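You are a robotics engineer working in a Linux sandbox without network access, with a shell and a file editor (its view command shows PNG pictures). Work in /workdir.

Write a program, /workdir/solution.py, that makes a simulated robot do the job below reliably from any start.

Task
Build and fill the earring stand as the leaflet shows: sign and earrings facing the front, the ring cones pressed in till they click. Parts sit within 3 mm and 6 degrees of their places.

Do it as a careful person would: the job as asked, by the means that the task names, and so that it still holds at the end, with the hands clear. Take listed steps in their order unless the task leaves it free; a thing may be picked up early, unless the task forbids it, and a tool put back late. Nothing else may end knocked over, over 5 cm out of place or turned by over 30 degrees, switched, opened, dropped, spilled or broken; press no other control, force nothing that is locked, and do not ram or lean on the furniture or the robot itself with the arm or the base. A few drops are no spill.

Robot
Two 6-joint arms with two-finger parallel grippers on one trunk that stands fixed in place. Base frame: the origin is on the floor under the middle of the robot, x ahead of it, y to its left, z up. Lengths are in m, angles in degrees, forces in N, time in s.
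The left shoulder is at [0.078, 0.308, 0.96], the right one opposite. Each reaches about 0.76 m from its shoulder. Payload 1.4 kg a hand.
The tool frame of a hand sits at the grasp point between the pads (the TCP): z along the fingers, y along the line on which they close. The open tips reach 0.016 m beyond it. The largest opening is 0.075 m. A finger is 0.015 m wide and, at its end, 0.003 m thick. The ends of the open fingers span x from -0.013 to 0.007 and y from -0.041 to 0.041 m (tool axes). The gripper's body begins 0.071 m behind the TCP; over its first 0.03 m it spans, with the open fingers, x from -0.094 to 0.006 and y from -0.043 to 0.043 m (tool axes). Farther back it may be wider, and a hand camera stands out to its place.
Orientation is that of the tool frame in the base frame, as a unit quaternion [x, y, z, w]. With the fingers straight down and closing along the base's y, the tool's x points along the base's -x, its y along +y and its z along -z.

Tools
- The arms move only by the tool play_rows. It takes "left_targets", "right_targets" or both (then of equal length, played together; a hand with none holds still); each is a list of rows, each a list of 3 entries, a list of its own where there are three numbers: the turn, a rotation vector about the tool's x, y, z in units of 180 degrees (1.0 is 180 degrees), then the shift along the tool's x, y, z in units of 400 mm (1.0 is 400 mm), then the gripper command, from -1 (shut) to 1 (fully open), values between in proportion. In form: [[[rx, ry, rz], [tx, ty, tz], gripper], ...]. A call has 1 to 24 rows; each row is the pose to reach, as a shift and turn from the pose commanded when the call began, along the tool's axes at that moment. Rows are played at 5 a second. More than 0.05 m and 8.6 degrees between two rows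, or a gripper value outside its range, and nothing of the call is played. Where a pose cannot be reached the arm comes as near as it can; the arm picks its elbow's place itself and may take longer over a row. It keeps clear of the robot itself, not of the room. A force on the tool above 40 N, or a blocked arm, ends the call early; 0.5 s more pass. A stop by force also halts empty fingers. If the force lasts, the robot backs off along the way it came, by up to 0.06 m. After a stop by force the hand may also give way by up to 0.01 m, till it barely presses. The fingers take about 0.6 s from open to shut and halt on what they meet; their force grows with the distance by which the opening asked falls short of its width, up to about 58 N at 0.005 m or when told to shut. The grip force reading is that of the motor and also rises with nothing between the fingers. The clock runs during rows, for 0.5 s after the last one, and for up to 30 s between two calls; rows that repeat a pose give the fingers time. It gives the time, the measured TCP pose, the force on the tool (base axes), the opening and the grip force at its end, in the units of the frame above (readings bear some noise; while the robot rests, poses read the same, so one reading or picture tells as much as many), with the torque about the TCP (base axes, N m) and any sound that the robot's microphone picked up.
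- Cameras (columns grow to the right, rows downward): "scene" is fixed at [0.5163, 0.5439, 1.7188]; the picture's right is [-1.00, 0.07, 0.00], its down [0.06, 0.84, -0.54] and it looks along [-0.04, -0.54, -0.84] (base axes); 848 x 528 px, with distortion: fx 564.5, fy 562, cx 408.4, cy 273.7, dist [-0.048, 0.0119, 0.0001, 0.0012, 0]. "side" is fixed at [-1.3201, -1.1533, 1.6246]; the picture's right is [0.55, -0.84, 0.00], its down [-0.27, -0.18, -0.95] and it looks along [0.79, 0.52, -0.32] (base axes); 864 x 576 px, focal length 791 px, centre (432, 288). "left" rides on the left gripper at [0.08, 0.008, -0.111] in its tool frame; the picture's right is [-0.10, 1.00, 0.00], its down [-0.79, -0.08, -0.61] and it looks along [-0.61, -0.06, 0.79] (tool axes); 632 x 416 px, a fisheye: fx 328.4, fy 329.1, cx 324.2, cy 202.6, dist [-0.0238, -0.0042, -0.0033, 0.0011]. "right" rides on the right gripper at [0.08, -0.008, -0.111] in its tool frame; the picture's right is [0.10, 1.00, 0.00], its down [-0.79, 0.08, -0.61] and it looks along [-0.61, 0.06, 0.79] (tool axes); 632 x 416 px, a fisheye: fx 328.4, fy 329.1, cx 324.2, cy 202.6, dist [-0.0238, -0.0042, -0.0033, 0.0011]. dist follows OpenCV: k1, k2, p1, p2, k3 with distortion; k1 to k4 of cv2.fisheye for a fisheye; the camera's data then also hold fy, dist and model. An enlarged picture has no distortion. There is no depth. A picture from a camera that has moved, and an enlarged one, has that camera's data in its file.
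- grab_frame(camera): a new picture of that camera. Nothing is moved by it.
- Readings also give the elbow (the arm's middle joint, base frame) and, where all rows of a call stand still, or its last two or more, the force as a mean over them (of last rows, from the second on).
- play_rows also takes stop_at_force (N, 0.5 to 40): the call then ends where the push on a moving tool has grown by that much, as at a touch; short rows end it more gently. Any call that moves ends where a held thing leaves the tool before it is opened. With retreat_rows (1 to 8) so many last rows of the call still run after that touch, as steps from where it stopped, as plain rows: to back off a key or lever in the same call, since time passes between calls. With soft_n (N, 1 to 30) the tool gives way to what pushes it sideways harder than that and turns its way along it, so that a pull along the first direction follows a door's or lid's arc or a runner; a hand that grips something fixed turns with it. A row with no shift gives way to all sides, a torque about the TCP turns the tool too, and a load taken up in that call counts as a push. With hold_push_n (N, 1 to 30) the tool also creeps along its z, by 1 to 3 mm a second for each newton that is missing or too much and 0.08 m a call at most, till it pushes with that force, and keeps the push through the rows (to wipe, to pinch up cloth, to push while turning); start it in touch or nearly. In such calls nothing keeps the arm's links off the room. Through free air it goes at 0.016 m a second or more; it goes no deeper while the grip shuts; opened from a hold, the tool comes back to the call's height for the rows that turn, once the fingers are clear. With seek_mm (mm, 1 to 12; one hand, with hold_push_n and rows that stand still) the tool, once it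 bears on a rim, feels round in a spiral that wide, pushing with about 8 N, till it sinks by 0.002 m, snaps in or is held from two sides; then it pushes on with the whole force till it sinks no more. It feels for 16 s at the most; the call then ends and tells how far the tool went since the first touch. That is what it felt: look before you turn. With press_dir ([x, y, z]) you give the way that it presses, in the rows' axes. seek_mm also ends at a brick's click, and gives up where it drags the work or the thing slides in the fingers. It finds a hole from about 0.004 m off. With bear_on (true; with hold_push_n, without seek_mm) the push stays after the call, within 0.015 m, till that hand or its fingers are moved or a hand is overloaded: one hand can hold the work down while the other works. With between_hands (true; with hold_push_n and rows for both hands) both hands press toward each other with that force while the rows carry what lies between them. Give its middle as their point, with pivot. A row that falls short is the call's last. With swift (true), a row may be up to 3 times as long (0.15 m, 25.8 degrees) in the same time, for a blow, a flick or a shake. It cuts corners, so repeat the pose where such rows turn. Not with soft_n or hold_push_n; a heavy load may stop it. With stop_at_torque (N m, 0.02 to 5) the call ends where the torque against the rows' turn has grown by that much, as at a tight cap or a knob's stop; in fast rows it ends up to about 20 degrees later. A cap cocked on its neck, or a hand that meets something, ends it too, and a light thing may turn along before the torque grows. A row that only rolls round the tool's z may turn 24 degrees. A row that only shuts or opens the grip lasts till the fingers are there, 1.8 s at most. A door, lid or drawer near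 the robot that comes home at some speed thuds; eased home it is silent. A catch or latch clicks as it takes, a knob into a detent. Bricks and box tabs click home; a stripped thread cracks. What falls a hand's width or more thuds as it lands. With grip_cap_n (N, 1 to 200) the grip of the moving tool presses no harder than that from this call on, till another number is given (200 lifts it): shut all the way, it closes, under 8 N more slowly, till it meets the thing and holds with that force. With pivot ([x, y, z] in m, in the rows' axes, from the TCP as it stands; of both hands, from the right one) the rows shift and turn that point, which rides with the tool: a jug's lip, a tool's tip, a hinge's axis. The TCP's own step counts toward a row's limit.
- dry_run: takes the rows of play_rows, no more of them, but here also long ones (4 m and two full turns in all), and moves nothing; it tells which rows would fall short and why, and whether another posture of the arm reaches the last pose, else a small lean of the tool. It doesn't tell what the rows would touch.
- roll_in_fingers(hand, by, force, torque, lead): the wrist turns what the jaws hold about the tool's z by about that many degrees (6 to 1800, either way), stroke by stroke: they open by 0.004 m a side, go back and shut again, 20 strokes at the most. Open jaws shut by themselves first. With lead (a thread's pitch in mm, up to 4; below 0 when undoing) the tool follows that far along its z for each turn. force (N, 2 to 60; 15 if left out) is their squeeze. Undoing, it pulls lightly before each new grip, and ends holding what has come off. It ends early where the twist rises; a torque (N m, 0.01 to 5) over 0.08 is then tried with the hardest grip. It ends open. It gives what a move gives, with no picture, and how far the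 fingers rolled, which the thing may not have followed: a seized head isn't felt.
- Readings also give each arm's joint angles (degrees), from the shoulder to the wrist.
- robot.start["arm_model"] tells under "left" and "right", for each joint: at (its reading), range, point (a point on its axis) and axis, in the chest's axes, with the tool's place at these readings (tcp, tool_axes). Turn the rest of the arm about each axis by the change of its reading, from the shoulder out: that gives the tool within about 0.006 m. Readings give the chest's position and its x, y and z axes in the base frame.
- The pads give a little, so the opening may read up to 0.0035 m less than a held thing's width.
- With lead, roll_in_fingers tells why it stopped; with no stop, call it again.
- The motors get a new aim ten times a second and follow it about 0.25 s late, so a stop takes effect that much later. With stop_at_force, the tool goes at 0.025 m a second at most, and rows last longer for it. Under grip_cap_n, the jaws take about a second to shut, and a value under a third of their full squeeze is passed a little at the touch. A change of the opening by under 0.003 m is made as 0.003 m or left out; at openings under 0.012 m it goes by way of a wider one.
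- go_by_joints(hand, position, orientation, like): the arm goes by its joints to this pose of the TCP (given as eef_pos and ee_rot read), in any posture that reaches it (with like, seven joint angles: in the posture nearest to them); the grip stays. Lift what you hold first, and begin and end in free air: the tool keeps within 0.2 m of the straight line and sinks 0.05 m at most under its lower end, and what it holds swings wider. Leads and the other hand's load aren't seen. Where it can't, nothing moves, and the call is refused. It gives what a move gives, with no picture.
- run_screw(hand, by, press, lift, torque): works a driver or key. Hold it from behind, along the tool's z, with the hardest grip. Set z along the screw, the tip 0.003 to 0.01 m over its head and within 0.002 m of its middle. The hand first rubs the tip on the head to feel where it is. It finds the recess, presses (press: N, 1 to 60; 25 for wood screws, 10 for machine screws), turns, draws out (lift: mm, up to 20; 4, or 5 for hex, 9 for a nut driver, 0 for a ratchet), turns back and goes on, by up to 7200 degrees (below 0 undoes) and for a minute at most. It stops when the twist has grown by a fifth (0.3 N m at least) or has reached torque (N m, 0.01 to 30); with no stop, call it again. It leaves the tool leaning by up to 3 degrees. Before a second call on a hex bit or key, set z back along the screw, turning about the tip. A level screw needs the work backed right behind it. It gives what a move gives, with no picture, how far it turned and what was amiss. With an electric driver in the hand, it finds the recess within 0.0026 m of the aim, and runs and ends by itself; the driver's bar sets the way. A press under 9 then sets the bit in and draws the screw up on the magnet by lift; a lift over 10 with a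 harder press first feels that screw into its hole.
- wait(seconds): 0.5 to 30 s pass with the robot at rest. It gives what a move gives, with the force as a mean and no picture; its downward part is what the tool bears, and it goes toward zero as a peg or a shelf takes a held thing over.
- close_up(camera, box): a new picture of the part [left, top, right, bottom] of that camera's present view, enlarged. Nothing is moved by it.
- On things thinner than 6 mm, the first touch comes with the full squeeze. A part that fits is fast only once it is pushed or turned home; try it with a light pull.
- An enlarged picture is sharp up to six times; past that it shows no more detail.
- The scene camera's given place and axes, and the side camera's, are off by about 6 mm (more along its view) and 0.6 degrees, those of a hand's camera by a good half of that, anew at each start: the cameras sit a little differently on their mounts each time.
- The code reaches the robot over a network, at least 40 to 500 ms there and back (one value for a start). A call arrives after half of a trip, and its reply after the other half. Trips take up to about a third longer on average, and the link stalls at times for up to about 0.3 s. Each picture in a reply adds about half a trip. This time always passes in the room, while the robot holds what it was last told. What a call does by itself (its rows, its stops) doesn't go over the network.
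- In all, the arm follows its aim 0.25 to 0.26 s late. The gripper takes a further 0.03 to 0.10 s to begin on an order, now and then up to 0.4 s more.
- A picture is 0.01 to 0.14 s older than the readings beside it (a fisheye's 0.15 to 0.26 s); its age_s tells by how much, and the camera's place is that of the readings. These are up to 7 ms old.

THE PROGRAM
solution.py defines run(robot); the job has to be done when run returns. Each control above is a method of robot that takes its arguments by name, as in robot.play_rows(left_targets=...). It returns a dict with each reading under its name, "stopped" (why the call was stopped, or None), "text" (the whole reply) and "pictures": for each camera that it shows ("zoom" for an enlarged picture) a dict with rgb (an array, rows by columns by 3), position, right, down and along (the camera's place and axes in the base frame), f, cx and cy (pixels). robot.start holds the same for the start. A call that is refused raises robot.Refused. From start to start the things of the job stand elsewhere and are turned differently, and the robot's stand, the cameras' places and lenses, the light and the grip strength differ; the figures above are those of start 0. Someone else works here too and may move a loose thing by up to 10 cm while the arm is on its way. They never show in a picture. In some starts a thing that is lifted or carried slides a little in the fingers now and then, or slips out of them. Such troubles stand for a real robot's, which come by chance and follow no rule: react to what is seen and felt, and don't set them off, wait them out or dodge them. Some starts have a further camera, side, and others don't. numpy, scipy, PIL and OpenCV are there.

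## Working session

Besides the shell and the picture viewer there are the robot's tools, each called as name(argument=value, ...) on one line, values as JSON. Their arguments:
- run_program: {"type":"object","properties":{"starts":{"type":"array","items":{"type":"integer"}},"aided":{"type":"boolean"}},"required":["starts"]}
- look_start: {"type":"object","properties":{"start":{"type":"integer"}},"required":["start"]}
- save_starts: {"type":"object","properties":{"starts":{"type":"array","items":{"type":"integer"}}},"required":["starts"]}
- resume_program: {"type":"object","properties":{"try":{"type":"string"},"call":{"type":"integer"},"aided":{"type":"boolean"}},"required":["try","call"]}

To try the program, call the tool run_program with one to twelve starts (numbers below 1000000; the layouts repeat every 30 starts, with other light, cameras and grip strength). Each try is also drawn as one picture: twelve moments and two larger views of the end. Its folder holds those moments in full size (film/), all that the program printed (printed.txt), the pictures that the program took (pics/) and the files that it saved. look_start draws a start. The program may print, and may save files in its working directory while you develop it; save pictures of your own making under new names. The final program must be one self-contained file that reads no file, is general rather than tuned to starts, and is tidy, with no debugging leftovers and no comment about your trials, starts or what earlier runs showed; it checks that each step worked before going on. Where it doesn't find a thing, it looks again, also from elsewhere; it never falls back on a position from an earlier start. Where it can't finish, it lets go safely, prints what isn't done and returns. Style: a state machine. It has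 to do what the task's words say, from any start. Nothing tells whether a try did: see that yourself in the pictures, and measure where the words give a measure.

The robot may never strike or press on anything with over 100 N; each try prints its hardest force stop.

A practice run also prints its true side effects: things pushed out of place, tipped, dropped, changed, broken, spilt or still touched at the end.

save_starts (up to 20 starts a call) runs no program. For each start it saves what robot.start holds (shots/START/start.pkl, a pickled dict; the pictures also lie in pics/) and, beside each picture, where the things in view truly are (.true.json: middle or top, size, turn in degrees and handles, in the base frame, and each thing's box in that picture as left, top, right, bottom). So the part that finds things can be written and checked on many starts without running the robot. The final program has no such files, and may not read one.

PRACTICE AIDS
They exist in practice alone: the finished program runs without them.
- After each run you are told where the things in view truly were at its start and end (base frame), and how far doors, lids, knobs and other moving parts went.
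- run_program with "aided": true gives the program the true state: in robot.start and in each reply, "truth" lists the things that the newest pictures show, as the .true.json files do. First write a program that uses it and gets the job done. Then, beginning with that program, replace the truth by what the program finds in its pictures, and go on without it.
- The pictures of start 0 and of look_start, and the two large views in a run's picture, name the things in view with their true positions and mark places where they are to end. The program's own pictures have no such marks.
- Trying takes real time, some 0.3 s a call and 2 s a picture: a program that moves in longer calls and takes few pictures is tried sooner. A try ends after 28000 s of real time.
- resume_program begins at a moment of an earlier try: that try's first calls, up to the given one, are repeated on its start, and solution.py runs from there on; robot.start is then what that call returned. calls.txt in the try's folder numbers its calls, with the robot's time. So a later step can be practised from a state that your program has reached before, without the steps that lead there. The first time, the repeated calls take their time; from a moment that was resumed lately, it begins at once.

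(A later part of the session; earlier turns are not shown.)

View /workdir/runs/004_start0/film.png

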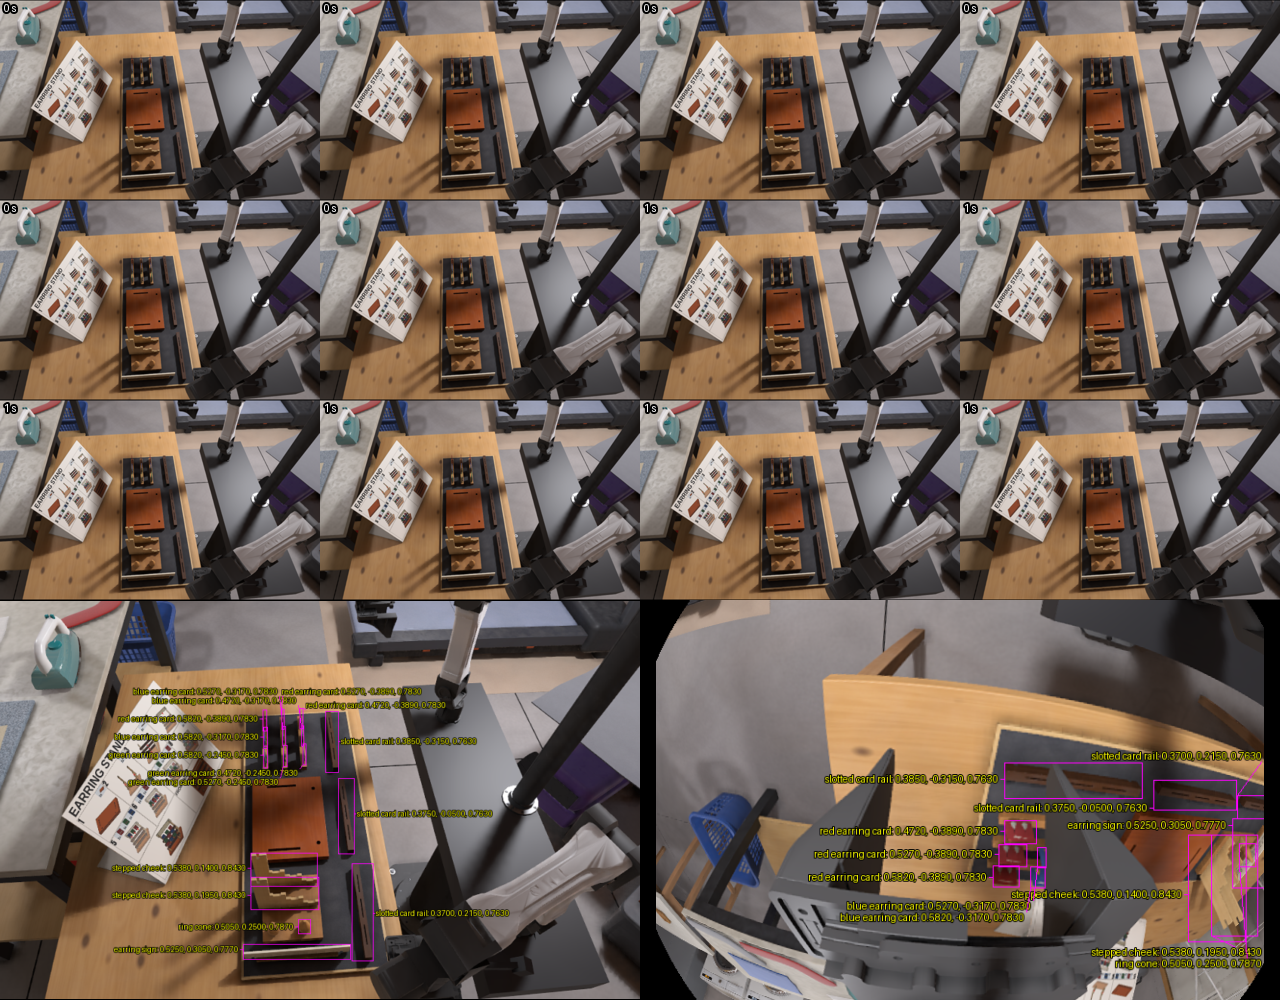

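View /workdir/runs/004_start0/pics/001_zoom.png

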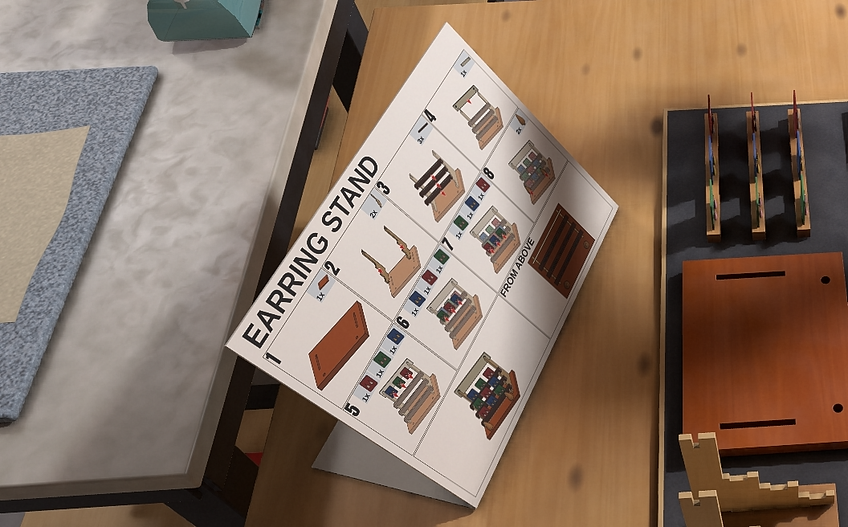

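View /workdir/runs/004_start0/pics/002_zoom.png

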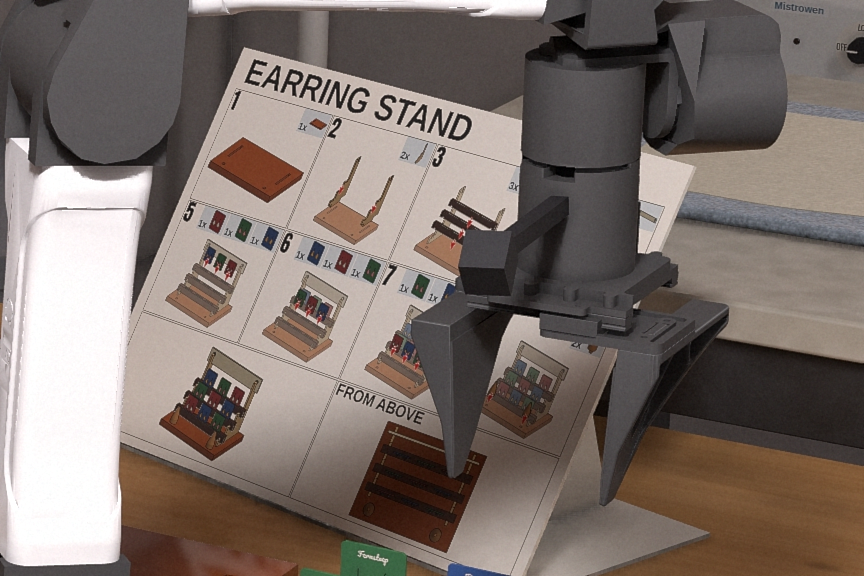

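View /workdir/runs/004_start0/pics/003_zoom.png

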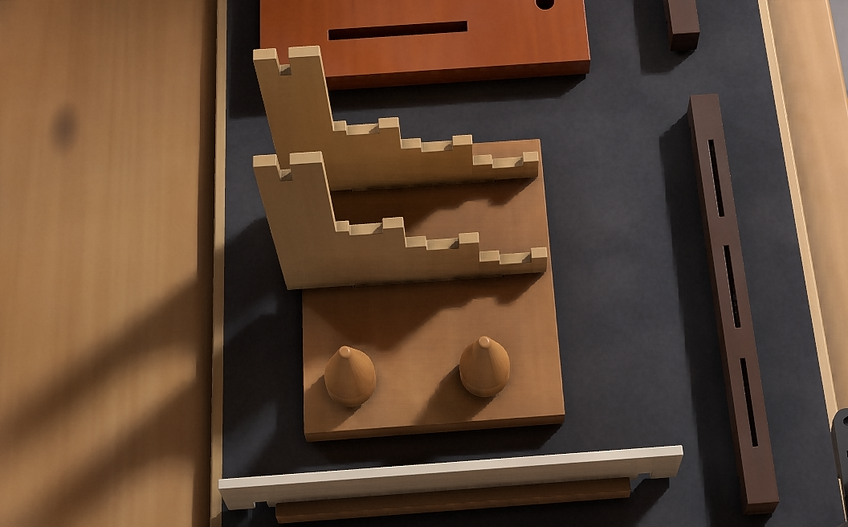

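View /workdir/runs/004_start0/pics/006_zoom.png

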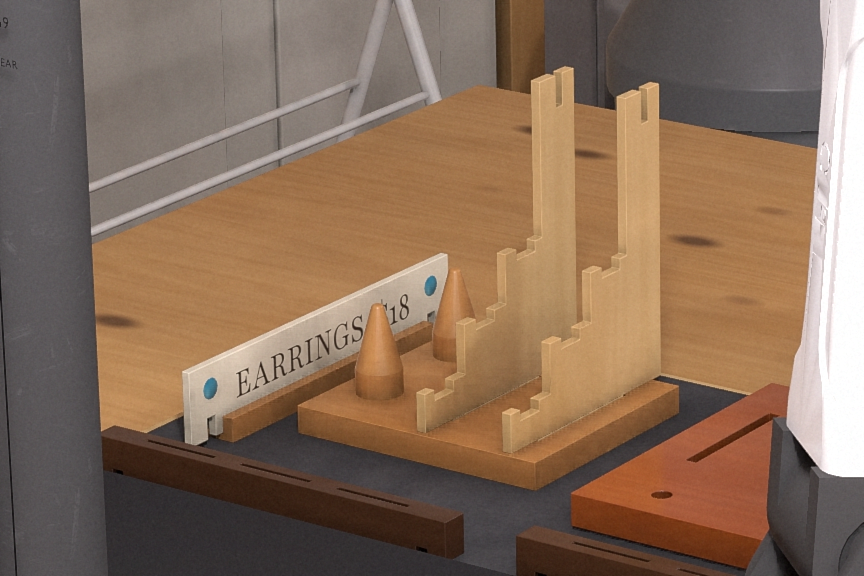

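```bash
cd /workdir; cat > solution.py <<'E'
import numpy as np
def proj(p,X):
    d=np.array(X)-p['position']
    z=d@p['along']
    return p['cx']+p['f']*(d@p['right'])/z, p['cy']+p['f']*(d@p['down'])/z
def run(robot):
    s=robot.start
    rows=[[[0,0,0],[0,-0.02*i/0.4*0.3,-0.02*i/0.4*0.5],1] for i in range(1,16)]
    r=robot.play_rows(right_targets=rows)
    print(r['text']); print(r['pictures'].keys())
    tr=[t for t in s['truth'] if t['name']=='earring sign']
    print(type(s['truth']), len(s['truth']))
    c=np.array(tr[0]['centre'])
    L=c+np.array([0.27,-0.40,0.1])
    u,v=proj(s['pictures']['side'],L)
    print(u,v)
    robot.close_up(camera='side',box=[int(u-75),int(v-50),int(u+75),int(v+50)])
    u,v=proj(s['pictures']['scene'],L)
    robot.close_up(camera='scene',box=[max(0,int(u-140)),max(0,int(v-120)),min(847,int(u+140)),min(527,int(v+120))])
E
```

```text
(no output)
```

run_program(starts=[0,7,24,20], aided=true)

```text
start 0: the program ran to its end; ended at 1 s after 3 calls; force stops 0; side effects: none; picture: runs/005_start0/film.png
truly, at the start (base frame, m): stepped cheek middle [0.538, 0.14, 0.843], turned -90.0 degrees; stepped cheek middle [0.538, 0.195, 0.843], turned -90.0 degrees; slotted card rail middle [0.37, 0.215, 0.763], turned -90.0 degrees; slotted card rail middle [0.375, -0.05, 0.763], turned -90.0 degrees; slotted card rail middle [0.385, -0.315, 0.763], turned -90.0 degrees; earring sign middle [0.525, 0.305, 0.777], turned 0.0 degrees; red earring card middle [0.472, -0.389, 0.783], turned -90.0 degrees; blue earring card middle [0.472, -0.317, 0.783], turned -90.0 degrees; green earring card middle [0.472, -0.245, 0.783], turned -90.0 degrees; green earring card middle [0.527, -0.245, 0.783], turned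 -90.0 degrees; red earring card middle [0.527, -0.389, 0.783], turned -90.0 degrees; blue earring card middle [0.527, -0.317, 0.783], turned -90.0 degrees; blue earring card middle [0.582, -0.317, 0.783], turned -90.0 degrees; green earring card middle [0.582, -0.245, 0.783], turned -90.0 degrees; red earring card middle [0.582, -0.389, 0.783], turned -90.0 degrees; ring cone middle [0.505, 0.25, 0.787], turned -90.0 degrees
truly, at the end (base frame, m): stepped cheek middle [0.538, 0.14, 0.843], turned -90.0 degrees; stepped cheek middle [0.538, 0.195, 0.843], turned -90.0 degrees; slotted card rail middle [0.37, 0.215, 0.763], turned -90.0 degrees; slotted card rail middle [0.375, -0.05, 0.763], turned -90.0 degrees; slotted card rail middle [0.385, -0.315, 0.763], turned -90.0 degrees; earring sign middle [0.525, 0.305, 0.777], turned 0.0 degrees; red earring card middle [0.472, -0.389, 0.783], turned -90.0 degrees; blue earring card middle [0.472, -0.317, 0.783], turned -90.0 degrees; green earring card middle [0.472, -0.245, 0.783], turned -90.0 degrees; green earring card middle [0.527, -0.245, 0.783], turned -90.0 degrees; red earring card middle [0.527, -0.389, 0.783], turned -90.0 degrees; blue earring card middle [0.527, -0.317, 0.783], turned -90.0 degrees; blue earring card middle [0.582, -0.317, 0.783], turned -90.0 degrees; green earring card middle [0.582, -0.245, 0.783], turned -90.0 degrees; red earring card middle [0.582, -0.389, 0.783], turned -90.0 degrees; ring cone middle [0.505, 0.25, 0.787], turned -90.0 degrees
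t: 1.0
left_eef_pos: [0.2877, 0.4235, 0.9715]
left_ee_rot: [-0.001, 1.0, 0.007, 0.0]
left_contact_force: [-0.3, -0.6, -0.4]
left_wrist_torque: [0.02, -0.01, 0.01]
left_grip_width: 0.0749
left_gripper_force: 0.1
left_joint angles: [-24.0, 5.5, 0.0, 100.8, 73.4, 90.7, -23.9]
left_elbow: [0.101, 0.3179, 1.223]
right_eef_pos: [0.2281, -0.5002, 1.0364]
right_ee_rot: [0.001, 1.0, -0.01, 0.003]
right_contact_force: [-0.5, 0.3, -0.7]
right_wrist_torque: [0.0, -0.07, -0.04]
right_grip_width: 0.0749
right_gripper_force: 0.0
right_joint angles: [-43.0, 4.6, 0.0, 86.9, 87.5, 90.7, -42.8]
right_elbow: [0.0899, -0.328, 1.2231]
right hand out of reach, approached as far as the arm can: row 2 (row 2: joint 4 at its end (1 is at the shoulder); short by 0.012 m and 0.0 degrees)
right joints allow a turn about the tool's z of: [170.0, -70.0]
chest position: [0.0001, -0.0001, 0.96]
chest axes: [[1.0, 0.0, 0.0], [0.0, 1.0, 0.0], [0.0, 0.0, 1.0]]
dict_keys([])
<class 'list'> 16
517.4385776190438 270.0017517461764

start 7: the program ran to its end; ended at 1 s after 3 calls; force stops 0; side effects: none; picture: runs/005_start7/film.png
truly, at the start (base frame, m): stepped cheek middle [0.538, 0.09, 0.843], turned -90.0 degrees; stepped cheek middle [0.538, 0.145, 0.843], turned -90.0 degrees; slotted card rail middle [0.542, 0.294, 0.763], turned 1.0 degrees; slotted card rail middle [0.375, -0.1, 0.763], turned -90.0 degrees; slotted card rail middle [0.414, -0.424, 0.763], turned 78.0 degrees; earring sign middle [0.525, 0.255, 0.777], turned 0.0 degrees; red earring card middle [0.472, -0.439, 0.783], turned -90.0 degrees; blue earring card middle [0.472, -0.367, 0.783], turned -90.0 degrees; green earring card middle [0.472, -0.295, 0.783], turned -90.0 degrees; green earring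 card middle [0.527, -0.295, 0.783], turned -90.0 degrees; red earring card middle [0.527, -0.439, 0.783], turned -90.0 degrees; blue earring card middle [0.527, -0.367, 0.783], turned -90.0 degrees; blue earring card middle [0.582, -0.367, 0.783], turned -90.0 degrees; green earring card middle [0.582, -0.295, 0.783], turned -90.0 degrees; red earring card middle [0.582, -0.439, 0.783], turned -90.0 degrees; ring cone middle [0.505, 0.2, 0.787], turned -90.0 degrees
truly, at the end (base frame, m): stepped cheek middle [0.538, 0.09, 0.843], turned -90.0 degrees; stepped cheek middle [0.538, 0.145, 0.843], turned -90.0 degrees; slotted card rail middle [0.542, 0.294, 0.763], turned 1.0 degrees; slotted card rail middle [0.375, -0.1, 0.763], turned -90.0 degrees; slotted card rail middle [0.414, -0.424, 0.763], turned 78.0 degrees; earring sign middle [0.525, 0.255, 0.777], turned 0.0 degrees; red earring card middle [0.472, -0.439, 0.783], turned -90.0 degrees; blue earring card middle [0.472, -0.367, 0.783], turned -90.0 degrees; green earring card middle [0.472, -0.295, 0.783], turned -90.0 degrees; green earring card middle [0.527, -0.295, 0.783], turned -90.0 degrees; red earring card middle [0.527, -0.439, 0.783], turned -90.0 degrees; blue earring card middle [0.527, -0.367, 0.783], turned -90.0 degrees; blue earring card middle [0.582, -0.367, 0.783], turned -90.0 degrees; green earring card middle [0.582, -0.295, 0.783], turned -90.0 degrees; red earring card middle [0.582, -0.439, 0.783], turned -90.0 degrees; ring cone middle [0.505, 0.2, 0.787], turned -90.0 degrees
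t: 1.0
left_eef_pos: [0.2998, 0.4037, 1.0003]
left_ee_rot: [-0.002, 1.0, 0.009, 0.001]
left_contact_force: [0.0, -0.1, 0.5]
left_wrist_torque: [-0.02, 0.0, -0.02]
left_grip_width: 0.0749
left_gripper_force: 0.0
left_joint angles: [-19.6, 6.3, 0.0, 93.4, 79.9, 90.9, -19.5]
left_elbow: [0.106, 0.316, 1.2222]
right_eef_pos: [0.2089, -0.5213, 1.0343]
right_ee_rot: [0.0, 1.0, -0.006, -0.002]
right_contact_force: [-1.4, 2.1, -2.5]
right_wrist_torque: [-0.06, 0.01, -0.02]
right_grip_width: 0.0749
right_gripper_force: 0.0
right_joint angles: [-48.6, 5.4, 0.0, 86.5, 87.7, 90.6, -48.6]
right_elbow: [0.09, -0.3339, 1.2229]
right hand out of reach, approached as far as the arm can: row 2 (row 2: joint 4 at its end (1 is at the shoulder); short by 0.006 m and 0.0 degrees)
right joints allow a turn about the tool's z of: [180.0, -70.0]
chest position: [0.0001, 0.0, 0.9599]
chest axes: [[1.0, 0.0, 0.0], [0.0, 1.0, 0.0], [0.0, 0.0, 1.0]]
dict_keys([])
<class 'list'> 16
331.3411200939679 243.14111068771086

start 24: the program ran to its end; ended at 2 s after 3 calls; force stops 0; side effects: none; picture: runs/005_start24/film.png
truly, at the start (base frame, m): stepped cheek middle [0.438, 0.14, 0.843], turned -90.0 degrees; stepped cheek middle [0.438, 0.195, 0.843], turned -90.0 degrees; slotted card rail middle [0.27, 0.215, 0.763], turned -90.0 degrees; slotted card rail middle [0.275, -0.05, 0.763], turned -90.0 degrees; slotted card rail middle [0.422, -0.482, 0.751], turned 7.0 degrees; earring sign middle [0.425, 0.305, 0.777], turned 0.0 degrees; red earring card middle [0.372, -0.389, 0.783], turned -90.0 degrees; blue earring card middle [0.372, -0.317, 0.783], turned -90.0 degrees; green earring card middle [0.372, -0.245, 0.783], turned -90.0 degrees; green earring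 card middle [0.427, -0.245, 0.783], turned -90.0 degrees; red earring card middle [0.427, -0.389, 0.783], turned -90.0 degrees; blue earring card middle [0.427, -0.317, 0.783], turned -90.0 degrees; blue earring card middle [0.482, -0.317, 0.783], turned -90.0 degrees; green earring card middle [0.482, -0.245, 0.783], turned -90.0 degrees; red earring card middle [0.482, -0.389, 0.783], turned -90.0 degrees; ring cone middle [0.405, 0.25, 0.787], turned -90.0 degrees
truly, at the end (base frame, m): stepped cheek middle [0.438, 0.14, 0.843], turned -90.0 degrees; stepped cheek middle [0.438, 0.195, 0.843], turned -90.0 degrees; slotted card rail middle [0.27, 0.215, 0.763], turned -90.0 degrees; slotted card rail middle [0.275, -0.05, 0.763], turned -90.0 degrees; slotted card rail middle [0.422, -0.482, 0.751], turned 7.0 degrees; earring sign middle [0.425, 0.305, 0.777], turned 0.0 degrees; red earring card middle [0.372, -0.389, 0.783], turned -90.0 degrees; blue earring card middle [0.372, -0.317, 0.783], turned -90.0 degrees; green earring card middle [0.372, -0.245, 0.783], turned -90.0 degrees; green earring card middle [0.427, -0.245, 0.783], turned -90.0 degrees; red earring card middle [0.427, -0.389, 0.783], turned -90.0 degrees; blue earring card middle [0.427, -0.317, 0.783], turned -90.0 degrees; blue earring card middle [0.482, -0.317, 0.783], turned -90.0 degrees; green earring card middle [0.482, -0.245, 0.783], turned -90.0 degrees; red earring card middle [0.482, -0.389, 0.783], turned -90.0 degrees; ring cone middle [0.405, 0.25, 0.787], turned -90.0 degrees
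t: 1.8
left_eef_pos: [0.2914, 0.4129, 0.9719]
left_ee_rot: [-0.001, 1.0, 0.007, -0.003]
left_contact_force: [0.1, 0.1, -0.2]
left_wrist_torque: [0.01, 0.02, -0.03]
left_grip_width: 0.0751
left_gripper_force: 0.0
left_joint angles: [-21.8, 5.6, 0.0, 100.6, 73.9, 90.9, -21.8]
left_elbow: [0.1019, 0.3169, 1.2229]
right_eef_pos: [0.356, -0.3246, 1.0254]
right_ee_rot: [0.0, 1.0, 0.001, 0.009]
right_contact_force: [-1.8, 0.5, -1.9]
right_wrist_torque: [-0.01, 0.0, 0.01]
right_grip_width: 0.0751
right_gripper_force: 0.1
right_joint angles: [-4.2, 15.3, 0.0, 76.6, 87.1, 89.9, -4.2]
right_elbow: [0.1501, -0.307, 1.2151]
right hand out of reach, approached as far as the arm can: row 6 (row 6: joint 4 at its end (1 is at the shoulder); short by 0.009 m and 0.0 degrees)
right joints allow a turn about the tool's z of: [130.0, -120.0]
chest position: [0.0, -0.0001, 0.9601]
chest axes: [[1.0, 0.0, 0.0], [0.0, 1.0, 0.0], [0.0, 0.0, 1.0]]
dict_keys([])
<class 'list'> 16
607.7143500799947 211.13893958586655

start 20: the program ran to its end; ended at 3 s after 3 calls; force stops 0; side effects: none; picture: runs/005_start20/film.png
truly, at the start (base frame, m): stepped cheek middle [0.538, 0.09, 0.843], turned -90.0 degrees; stepped cheek middle [0.538, 0.145, 0.843], turned -90.0 degrees; slotted card rail middle [0.37, 0.165, 0.763], turned -90.0 degrees; slotted card rail middle [0.354, -0.15, 0.763], turned -118.0 degrees; slotted card rail middle [0.43, -0.502, 0.763], turned 98.0 degrees; earring sign middle [0.525, 0.255, 0.777], turned 0.0 degrees; red earring card middle [0.472, -0.439, 0.783], turned -90.0 degrees; blue earring card middle [0.472, -0.367, 0.783], turned -90.0 degrees; green earring card middle [0.472, -0.295, 0.783], turned -90.0 degrees; green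 earring card middle [0.527, -0.295, 0.783], turned -90.0 degrees; red earring card middle [0.527, -0.439, 0.783], turned -90.0 degrees; blue earring card middle [0.527, -0.367, 0.783], turned -90.0 degrees; blue earring card middle [0.582, -0.367, 0.783], turned -90.0 degrees; green earring card middle [0.582, -0.295, 0.783], turned -90.0 degrees; red earring card middle [0.582, -0.439, 0.783], turned -90.0 degrees; ring cone middle [0.505, 0.2, 0.787], turned -90.0 degrees
truly, at the end (base frame, m): stepped cheek middle [0.538, 0.09, 0.843], turned -90.0 degrees; stepped cheek middle [0.538, 0.145, 0.843], turned -90.0 degrees; slotted card rail middle [0.37, 0.165, 0.763], turned -90.0 degrees; slotted card rail middle [0.354, -0.15, 0.763], turned -118.0 degrees; slotted card rail middle [0.43, -0.502, 0.763], turned 98.0 degrees; earring sign middle [0.525, 0.255, 0.777], turned 0.0 degrees; red earring card middle [0.472, -0.439, 0.783], turned -90.0 degrees; blue earring card middle [0.472, -0.367, 0.783], turned -90.0 degrees; green earring card middle [0.472, -0.295, 0.783], turned -90.0 degrees; green earring card middle [0.527, -0.295, 0.783], turned -90.0 degrees; red earring card middle [0.527, -0.439, 0.783], turned -90.0 degrees; blue earring card middle [0.527, -0.367, 0.783], turned -90.0 degrees; blue earring card middle [0.582, -0.367, 0.783], turned -90.0 degrees; green earring card middle [0.582, -0.295, 0.783], turned -90.0 degrees; red earring card middle [0.582, -0.439, 0.783], turned -90.0 degrees; ring cone middle [0.505, 0.2, 0.787], turned -90.0 degrees
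t: 1.7
left_eef_pos: [0.2984, 0.3984, 0.9717]
left_ee_rot: [-0.001, 1.0, 0.006, -0.004]
left_contact_force: [0.6, -0.2, -0.7]
left_wrist_torque: [-0.02, 0.03, -0.05]
left_grip_width: 0.075
left_gripper_force: 0.0
left_joint angles: [-18.7, 6.0, 0.0, 100.3, 73.8, 90.8, -18.6]
left_elbow: [0.105, 0.3149, 1.2231]
right_eef_pos: [0.2083, -0.5412, 1.0352]
right_ee_rot: [0.001, 1.0, -0.011, -0.001]
right_contact_force: [-0.6, 0.4, -1.8]
right_wrist_torque: [-0.04, -0.02, 0.0]
right_grip_width: 0.075
right_gripper_force: 0.1
right_joint angles: [-51.0, 8.3, 0.0, 83.0, 87.7, 90.9, -50.9]
right_elbow: [0.097, -0.345, 1.221]
right hand out of reach, approached as far as the arm can: row 5 (row 5: joint 4 at its end (1 is at the shoulder); short by 0.013 m and 0.0 degrees)
right joints allow a turn about the tool's z of: [20.0, -60.0]
chest position: [0.0, -0.0, 0.9599]
chest axes: [[1.0, 0.0, 0.0], [0.0, 1.0, 0.0], [0.0, 0.0, 1.0]]
dict_keys([])
<class 'list'> 16
562.4498389483313 273.00623261330367
```

```bash
cd /workdir; python3 -c "
from PIL import Image
M=Image.new('RGB',(1728,1152))
for i,s in enumerate([0,7,24,20]):
    M.paste(Image.open(f'runs/005_start{s}/pics/00{2}_zoom.png') if False else Image.open(sorted(__import__('glob').glob(f'runs/005_start{s}/pics/*zoom.png'))[0]),(864*(i%2),576*(i//2)))
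M.save('/tmp/a.png')"
```

```text
(no output)
```

View /tmp/a.png

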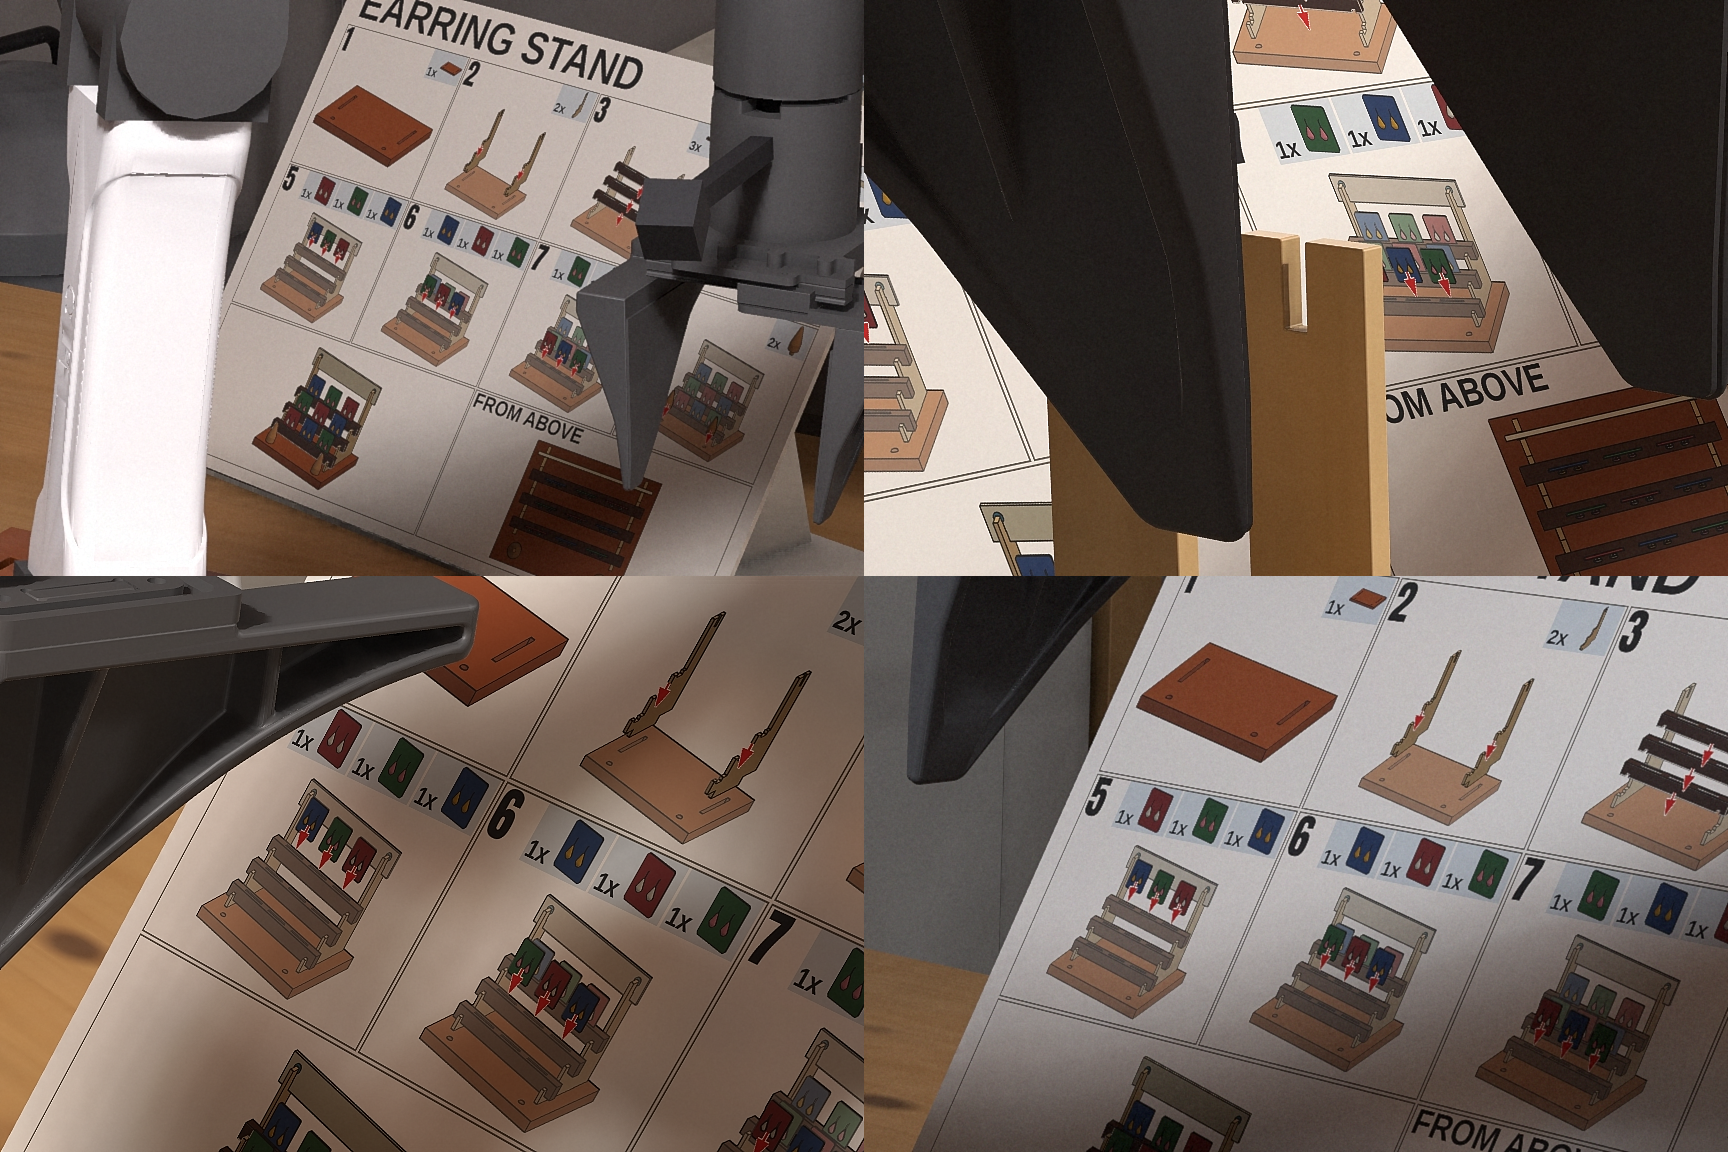

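```bash
mkdir -p /workdir/src; cd /workdir; cat > src/a_base.py <<'E'
import math

import cv2
import numpy as np
from scipy.optimize import least_squares
from scipy.spatial.transform import Rotation

MM = 0.001
DEG = math.pi / 180
EX, EY, EZ = np.eye(3)


def rot(vector):
    return cv2.Rodrigues(np.asarray(vector, float))[0]


def rotvec(matrix):
    return Rotation.from_matrix(matrix[:3, :3]).as_rotvec()


def pose(position=(0, 0, 0), rotation=None):
    result = np.eye(4)
    result[:3, 3] = position
    if rotation is not None:
        result[:3, :3] = rotation
    return result


def inv(frame):
    return pose(-frame[:3, :3].T @ frame[:3, 3], frame[:3, :3].T)


def apply(frame, points):
    return np.asarray(points, float) @ frame[:3, :3].T + frame[:3, 3]


def shifted(frame, shift):
    return pose(frame[:3, 3] + shift, frame[:3, :3])


def blend(a, b, share):
    turn = rotvec(b[:3, :3] @ a[:3, :3].T)
    return pose(a[:3, 3] + share * (b[:3, 3] - a[:3, 3]), rot(share * turn) @ a[:3, :3])


def gap(a, b):
    """Distance and angle between two poses."""
    return np.linalg.norm(a[:3, 3] - b[:3, 3]), np.linalg.norm(rotvec(b[:3, :3] @ a[:3, :3].T))


def hand_turn(yaw=0.0, lean=0.0, tip=0.0):
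    """Fingers down, turned about the vertical, leaned about the closing line and tipped sideways (degrees)."""
    return rot(EZ * yaw * DEG) @ rot(EX * tip * DEG) @ rot(-EY * lean * DEG) @ np.diag([-1.0, 1.0, -1.0])


class Chain:
    """Kinematics of one arm, from the robot's own arm model."""

    JOINTS = [0, 1, 3, 4, 5, 6]

    def __init__(self, model, chest):
        self.zero = np.array(model["at"])[self.JOINTS] * DEG
        self.limits = np.array(model["range"])[self.JOINTS] * DEG
        self.points = apply(chest, np.array(model["point"])[self.JOINTS])
        axes = np.array(model["axis"])[self.JOINTS] @ chest[:3, :3].T
        self.axes = axes / np.linalg.norm(axes, axis=1, keepdims=True)
        tool = Rotation.from_matrix(np.array(model["tool_axes"]).T).as_matrix()
        self.tool = chest @ pose(model["tcp"], tool)

    def forward(self, angles):
        """The tool's pose, and each joint's point and axis."""
        frame = np.eye(4)
        points, axes = np.empty((6, 3)), np.empty((6, 3))
        for i in range(6):
            points[i] = frame[:3, :3] @ self.points[i] + frame[:3, 3]
            axes[i] = frame[:3, :3] @ self.axes[i]
            turn = rot(self.axes[i] * (angles[i] - self.zero[i]))
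            frame = frame @ pose(self.points[i] - turn @ self.points[i], turn)
        return frame @ self.tool, points, axes

    def jacobian(self, angles):
        tool, points, axes = self.forward(angles)
        return tool, np.vstack([np.cross(axes, tool[:3, 3] - points).T, axes.T])

    def solve(self, target, seed):
        """Joint angles for a tool pose, or None where it is out of reach."""
        angles = np.array(seed, float)
        for _ in range(40):
            tool, jacobian = self.jacobian(angles)
            error = np.r_[target[:3, 3] - tool[:3, 3], rotvec(target[:3, :3] @ tool[:3, :3].T)]
            if np.abs(error).max() < 2e-5:
                return angles
            step = np.linalg.solve(jacobian.T @ jacobian + 1e-5 * np.eye(6), jacobian.T @ error)
            angles = angles + step * min(1.0, 0.4 / np.abs(step).max())
            angles = np.clip(angles, self.limits[:, 0], self.limits[:, 1])
        return None

    def margin(self, angles):
        """How far the nearest joint is from its end."""
        return np.minimum(angles - self.limits[:, 0], self.limits[:, 1] - angles).min()
E
cat > /tmp/t.py <<'E'
exec(open('/workdir/src/a_base.py').read())
import pickle
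np.set_printoptions(precision=1,suppress=True,linewidth=200)
d=pickle.load(open('/workdir/shots/0/start.pkl','rb'))
ch={s:Chain(d['arm_model'][s],pose(d['chest position'])) for s in ('left','right')}
print(ch['right'].tool.round(3))
seed=np.array([0,30,80,70,90,0])*DEG
def t(s,p,yaw,leans=(-20,0,15,30,45,60)):
    out=[]
    for l in leans:
        q=ch[s].solve(pose(p,hand_turn(yaw,l)),seed)
        out.append(f'{l}:'+('--' if q is None else str((q/DEG).round().astype(int).tolist())))
    print(s,p,yaw,' '.join(out))
for y in (-0.44,-0.1): t('right',(0.582,y,0.805),90); t('right',(0.582,y,0.805),-90)
for y in (-0.16,0.0,0.1,0.16):
    t('right',(0.565,y,0.93),90)
for y in (-0.2,-0.1,0.,0.2):
    t('left',(0.55,y,0.88),0)
    t('left',(0.59,y,0.95),0)
for y in (-0.1,0,0.1):
    t('left',(0.59,y,0.97),-90)
    t('left',(0.56,y,0.89),-90)
for y in (-0.2,0): t('left',(0.45,y,0.81),0);t('left',(0.45,y,0.81),-45)
E
python3 /tmp/t.py
```

```text
[[-1.   0.   0.   0.2]
 [ 0.   1.  -0.  -0.5]
 [-0.  -0.  -1.   1. ]
 [ 0.   0.   0.   1. ]]
right (0.582, -0.44, 0.805) 90 -20:[-5, 71, 38, 69, 110, -95] 0:-- 15:-- 30:-- 45:-- 60:--
right (0.582, -0.44, 0.805) -90 -20:-- 0:-- 15:-- 30:[-10, 72, 32, 71, 119, 78] 45:[-6, 69, 41, 64, 135, 82] 60:[-2, 71, 43, 62, 150, 86]
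right (0.582, -0.1, 0.805) 90 -20:-- 0:-- 15:-- 30:-- 45:[12, 70, 40, 58, 46, -73] 60:[9, 68, 50, 48, 31, -73]
right (0.582, -0.1, 0.805) -90 -20:[11, 75, 31, 70, 70, 102] 0:-- 15:-- 30:-- 45:-- 60:--
right (0.565, -0.16, 0.93) 90 -20:-- 0:-- 15:-- 30:-- 45:-- 60:[2, 61, 34, 81, 30, -86]
right (0.565, 0.0, 0.93) 90 -20:-- 0:-- 15:-- 30:-- 45:-- 60:[19, 59, 40, 51, 35, -55]
right (0.565, 0.1, 0.93) 90 -20:-- 0:-- 15:-- 30:-- 45:-- 60:--
right (0.565, 0.16, 0.93) 90 -20:-- 0:-- 15:-- 30:-- 45:-- 60:--
left (0.55, -0.2, 0.88) 0 -20:-- 0:-- 15:-- 30:-- 45:-- 60:--
left (0.59, -0.2, 0.95) 0 -20:-- 0:-- 15:-- 30:-- 45:-- 60:--
left (0.55, -0.1, 0.88) 0 -20:-- 0:-- 15:-- 30:-- 45:-- 60:[47, 57, 60, 14, 130, 29]
left (0.59, -0.1, 0.95) 0 -20:-- 0:-- 15:-- 30:-- 45:-- 60:--
left (0.55, 0.0, 0.88) 0 -20:-- 0:-- 15:-- 30:[34, 63, 34, 58, 106, 30] 45:[37, 46, 70, 25, 115, 28] 60:[39, 40, 91, -4, 123, 22]
left (0.59, 0.0, 0.95) 0 -20:-- 0:-- 15:-- 30:-- 45:[34, 57, 35, 48, 113, 26] 60:[36, 42, 71, 12, 121, 20]
left (0.55, 0.2, 0.88) 0 -20:-- 0:-- 15:[12, 52, 51, 62, 93, 11] 30:[13, 36, 82, 32, 96, 11] 45:[14, 27, 104, 5, 100, 10] 60:[15, 23, 121, -23, 103, 8]
left (0.59, 0.2, 0.95) 0 -20:-- 0:-- 15:-- 30:[12, 46, 50, 55, 96, 10] 45:[13, 30, 82, 24, 99, 9] 60:[14, 23, 103, -5, 102, 7]
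left (0.59, -0.1, 0.97) -90 -20:-- 0:-- 15:-- 30:-- 45:-- 60:--
left (0.56, -0.1, 0.89) -90 -20:-- 0:-- 15:-- 30:-- 45:-- 60:[29, 75, 19, 46, 41, -42]
left (0.59, 0, 0.97) -90 -20:-- 0:-- 15:-- 30:-- 45:-- 60:--
left (0.56, 0, 0.89) -90 -20:-- 0:-- 15:-- 30:-- 45:-- 60:[20, 57, 52, 40, 35, -55]
left (0.59, 0.1, 0.97) -90 -20:-- 0:-- 15:-- 30:-- 45:-- 60:--
left (0.56, 0.1, 0.89) -90 -20:-- 0:-- 15:-- 30:-- 45:[13, 58, 43, 67, 46, -72] 60:[9, 55, 55, 55, 31, -73]
left (0.45, -0.2, 0.81) 0 -20:-- 0:-- 15:-- 30:-- 45:-- 60:[62, 73, 42, 26, 140, 43]
left (0.45, -0.2, 0.81) -45 -20:-- 0:-- 15:-- 30:-- 45:[53, 62, 58, 15, 96, 6] 60:[54, 56, 81, -17, 98, 4]
left (0.45, 0, 0.81) 0 -20:-- 0:[35, 77, 20, 83, 90, 35] 15:[38, 53, 65, 50, 99, 37] 30:[41, 43, 86, 27, 109, 37] 45:[45, 38, 103, 4, 120, 35] 60:[48, 37, 115, -22, 130, 29]
left (0.45, 0, 0.81) -45 -20:-- 0:-- 15:[38, 52, 67, 46, 88, -7] 30:[37, 40, 93, 18, 86, -7] 45:[36, 34, 112, -10, 84, -6] 60:[35, 34, 126, -40, 81, -5]
```

```bash
cd /workdir; cat > src/dev.py <<'E'
import pickle, time
class Rec:
    """Development wrapper: logs every call and reply."""
    def __init__(self, robot):
        self._r = robot; self.start = robot.start; self.Refused = robot.Refused
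        self.log = [('start', {}, self._slim(robot.start))]
    def _slim(self, r):
        d = {k: v for k, v in r.items() if k != 'pictures'}
        d['pictures'] = {c: {k: v for k, v in p.items() if k != 'rgb'} for c, p in r.get('pictures', {}).items()}
        return d
    def __getattr__(self, name):
        f = getattr(self._r, name)
        def g(**kw):
            r = f(**kw)
            self.log.append((name, kw, self._slim(r)))
            return r
        return g
    def save(self):
        pickle.dump(self.log, open('log.pkl', 'wb'))
E
cat > src/exp_arm.py <<'E'
class Arm:
    def __init__(self, robot, side):
        self.robot, self.side = robot, side
        self.read(robot.start)
        self.cmd = self.T.copy()
        self.grip = 1.0
        self.chain=Chain(robot.start['arm_model'][side],pose(robot.start['chest position']))
    def read(self, r):
        s = self.side
        self.T = pose(r[s + '_eef_pos'], Rotation.from_quat(r[s + '_ee_rot']).as_matrix())
        self.q = np.array(r[s + '_joint angles'])[Chain.JOINTS]*DEG
        self.F = np.array(r[s + '_contact_force']); self.w = r[s + '_grip_width']
    def rows(self, poses, grip=None, **kw):
        if grip is not None: self.grip = grip
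        rows = []
        for P in poses:
            D = inv(self.cmd) @ P
            rows.append([(rotvec(D) / math.pi).tolist(), (D[:3, 3] / 0.4).tolist(), self.grip])
        r = self.robot.play_rows(**{self.side + '_targets': rows}, **kw)
        self.read(r); self.cmd = poses[-1].copy()
        if r['stopped'] or 'out of reach' in r['text']:
            print('STOP', r['stopped'], [l for l in r['text'].split('\n') if 'reach' in l]); self.cmd = self.T.copy()
        return r
    def go(self, P, step=0.04, **kw):
        d, a = gap(self.cmd, P)
        n = max(1, int(math.ceil(max(d / step, a / (8 * DEG)))))
        A = self.cmd.copy()
        ps = [blend(A, P, (i + 1) / n) for i in range(n)]
        for k in range(0, n, 24): r = self.rows(ps[k:k + 24], **kw)
        return r
E
cat > /tmp/e1.py <<'E'
def run(robot):
    robot=Rec(robot)
    L,R=Arm(robot,'left'),Arm(robot,'right')
    def snap(a,boxes):
        robot.grab_frame(camera=a.side)
        for b in boxes: r=robot.close_up(camera=a.side,box=b)
    R.go(pose((0.36,-0.32,0.90),hand_turn(0,0)))
    snap(R,[[220,60,430,200],[250,140,400,240]])
    R.go(pose((0.40,-0.32,0.86),hand_turn(0,0)))
    snap(R,[[220,60,430,200],[250,140,400,240]])
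    R.go(pose((0.36,-0.32,0.92),hand_turn(0,0)))
    R.go(pose((0.42,-0.15,0.88),hand_turn(0,0)))
    snap(R,[[220,60,430,200],[250,140,400,240]])
    R.go(pose((0.25,-0.35,0.95),hand_turn(0,0)))
    L.go(pose((0.30,0.30,0.99),hand_turn(0,0)))
    L.go(pose((0.42,0.30,0.97),hand_turn(-90,0)))
    snap(L,[[220,60,430,200],[250,140,400,240]])
    L.go(pose((0.25,0.25,0.99),hand_turn(0,0)))
    L.go(pose((0.33,0.17,0.88),hand_turn(0,15)))
    snap(L,[[220,60,430,200],[250,140,400,240]])
    robot.grab_frame(camera='scene')
    robot.grab_frame(camera='side')
    robot.save()
E
cat src/a_base.py src/dev.py src/exp_arm.py /tmp/e1.py > solution.py
```

```text
(no output)
```

run_program(starts=[4])

```text
start 4: the program ran to its end; ended at 32 s after 26 calls; force stops 0; side effects: none; picture: runs/006_start4/film.png
truly, at the start (base frame, m): stepped cheek middle [0.438, 0.14, 0.843], turned -90.0 degrees; stepped cheek middle [0.438, 0.195, 0.843], turned -90.0 degrees; slotted card rail middle [0.225, 0.243, 0.763], turned 74.0 degrees; slotted card rail middle [0.275, -0.05, 0.763], turned -90.0 degrees; slotted card rail middle [0.279, -0.337, 0.763], turned 85.0 degrees; earring sign middle [0.425, 0.305, 0.777], turned 0.0 degrees; red earring card middle [0.372, -0.389, 0.783], turned -90.0 degrees; blue earring card middle [0.372, -0.317, 0.783], turned -90.0 degrees; green earring card middle [0.372, -0.245, 0.783], turned -90.0 degrees; green earring card middle [0.427, -0.245, 0.783], turned -90.0 degrees; red earring card middle [0.427, -0.389, 0.783], turned -90.0 degrees; blue earring card middle [0.427, -0.317, 0.783], turned -90.0 degrees; blue earring card middle [0.482, -0.317, 0.783], turned -90.0 degrees; green earring card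 middle [0.482, -0.245, 0.783], turned -90.0 degrees; red earring card middle [0.482, -0.389, 0.783], turned -90.0 degrees; ring cone middle [0.405, 0.25, 0.787], turned -90.0 degrees
truly, at the end (base frame, m): stepped cheek middle [0.438, 0.14, 0.843], turned -90.0 degrees; stepped cheek middle [0.438, 0.195, 0.843], turned -90.0 degrees; slotted card rail middle [0.225, 0.243, 0.763], turned 74.0 degrees; slotted card rail middle [0.275, -0.05, 0.763], turned -90.0 degrees; slotted card rail middle [0.279, -0.337, 0.763], turned 85.0 degrees; earring sign middle [0.425, 0.305, 0.777], turned 0.0 degrees; red earring card middle [0.372, -0.389, 0.783], turned -90.0 degrees; blue earring card middle [0.372, -0.317, 0.783], turned -90.0 degrees; green earring card middle [0.372, -0.245, 0.783], turned -90.0 degrees; green earring card middle [0.427, -0.245, 0.783], turned -90.0 degrees; red earring card middle [0.427, -0.389, 0.783], turned -90.0 degrees; blue earring card middle [0.427, -0.317, 0.783], turned -90.0 degrees; blue earring card middle [0.482, -0.317, 0.783], turned -90.0 degrees; green earring card middle [0.482, -0.245, 0.783], turned -90.0 degrees; red earring card middle [0.482, -0.389, 0.783], turned -90.0 degrees; ring cone middle [0.405, 0.25, 0.787], turned -90.0 degrees
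```

```bash
cd /workdir; ls runs/006_start4 runs/006_start4/pics/*.png | tr '\n' ' ' | sed 's#runs/006_start4/pics/##g'; cat > mont.py <<'E'
import sys,glob
from PIL import Image,ImageDraw
def mont(files,cols,out='/tmp/a.png',scale=1.0):
    ims=[Image.open(f).convert('RGB') for f in files]
    ims=[i.resize((int(i.width*scale),int(i.height*scale)),Image.LANCZOS) for i in ims]
    w=max(i.width for i in ims);h=max(i.height for i in ims)
    M=Image.new('RGB',(w*cols,h*((len(ims)+cols-1)//cols)))
    for k,i in enumerate(ims):
        ImageDraw.Draw(i).text((3,3),files[k].split('/')[-1],fill=(255,255,0)); M.paste(i,(w*(k%cols),h*(k//cols)))
    M.save(out)
if __name__=='__main__':
    d=sys.argv[1]; cols=int(sys.argv[2]); sc=float(sys.argv[3])
    fs=[]
    for a in sys.argv[4:]: fs+=sorted(glob.glob(f'{d}/pics/{int(a):03d}_*.png')) if a.isdigit() else sorted(glob.glob(f'{d}/{a}'))
    mont(fs,cols,scale=sc)
E
cat runs/006_start4/pics/00[1-3]*.json; python3 mont.py runs/006_start4 3 1 1 2 3 4 5 6 7 8 9
```

```text
000_left.png 000_right.png 000_scene.png 000_side.png 002_right.png 003_zoom.png 004_zoom.png 007_right.png 008_zoom.png 009_zoom.png 013_right.png 014_zoom.png 015_zoom.png 020_left.png 021_zoom.png 022_zoom.png 027_left.png 028_zoom.png 029_zoom.png 030_scene.png 031_side.png  runs/006_start4: calls.txt film film.png log.pkl pics printed.txt solution.py {"position": [0.2776, -0.3284, 1.0092], "right": [-0.1008, 0.9949, 0.0015], "down": [0.7887, 0.079, 0.6098], "along": [0.6065, 0.0627, -0.7926], "f": 328.4, "cx": 324.2, "cy": 202.6, "fy": 329.1, "dist": [-0.0238, -0.0042, -0.0033, 0.0011], "model": "fisheye", "age_s": 0.189}{"position": [0.2776, -0.3284, 1.0092], "right": [-0.1008, 0.9949, 0.0015], "down": [0.7887, 0.0789, 0.6098], "along": [0.6066, 0.0627,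 -0.7926], "f": 883.0, "cx": 313.1, "cy": 533.6, "age_s": 0.188}
```

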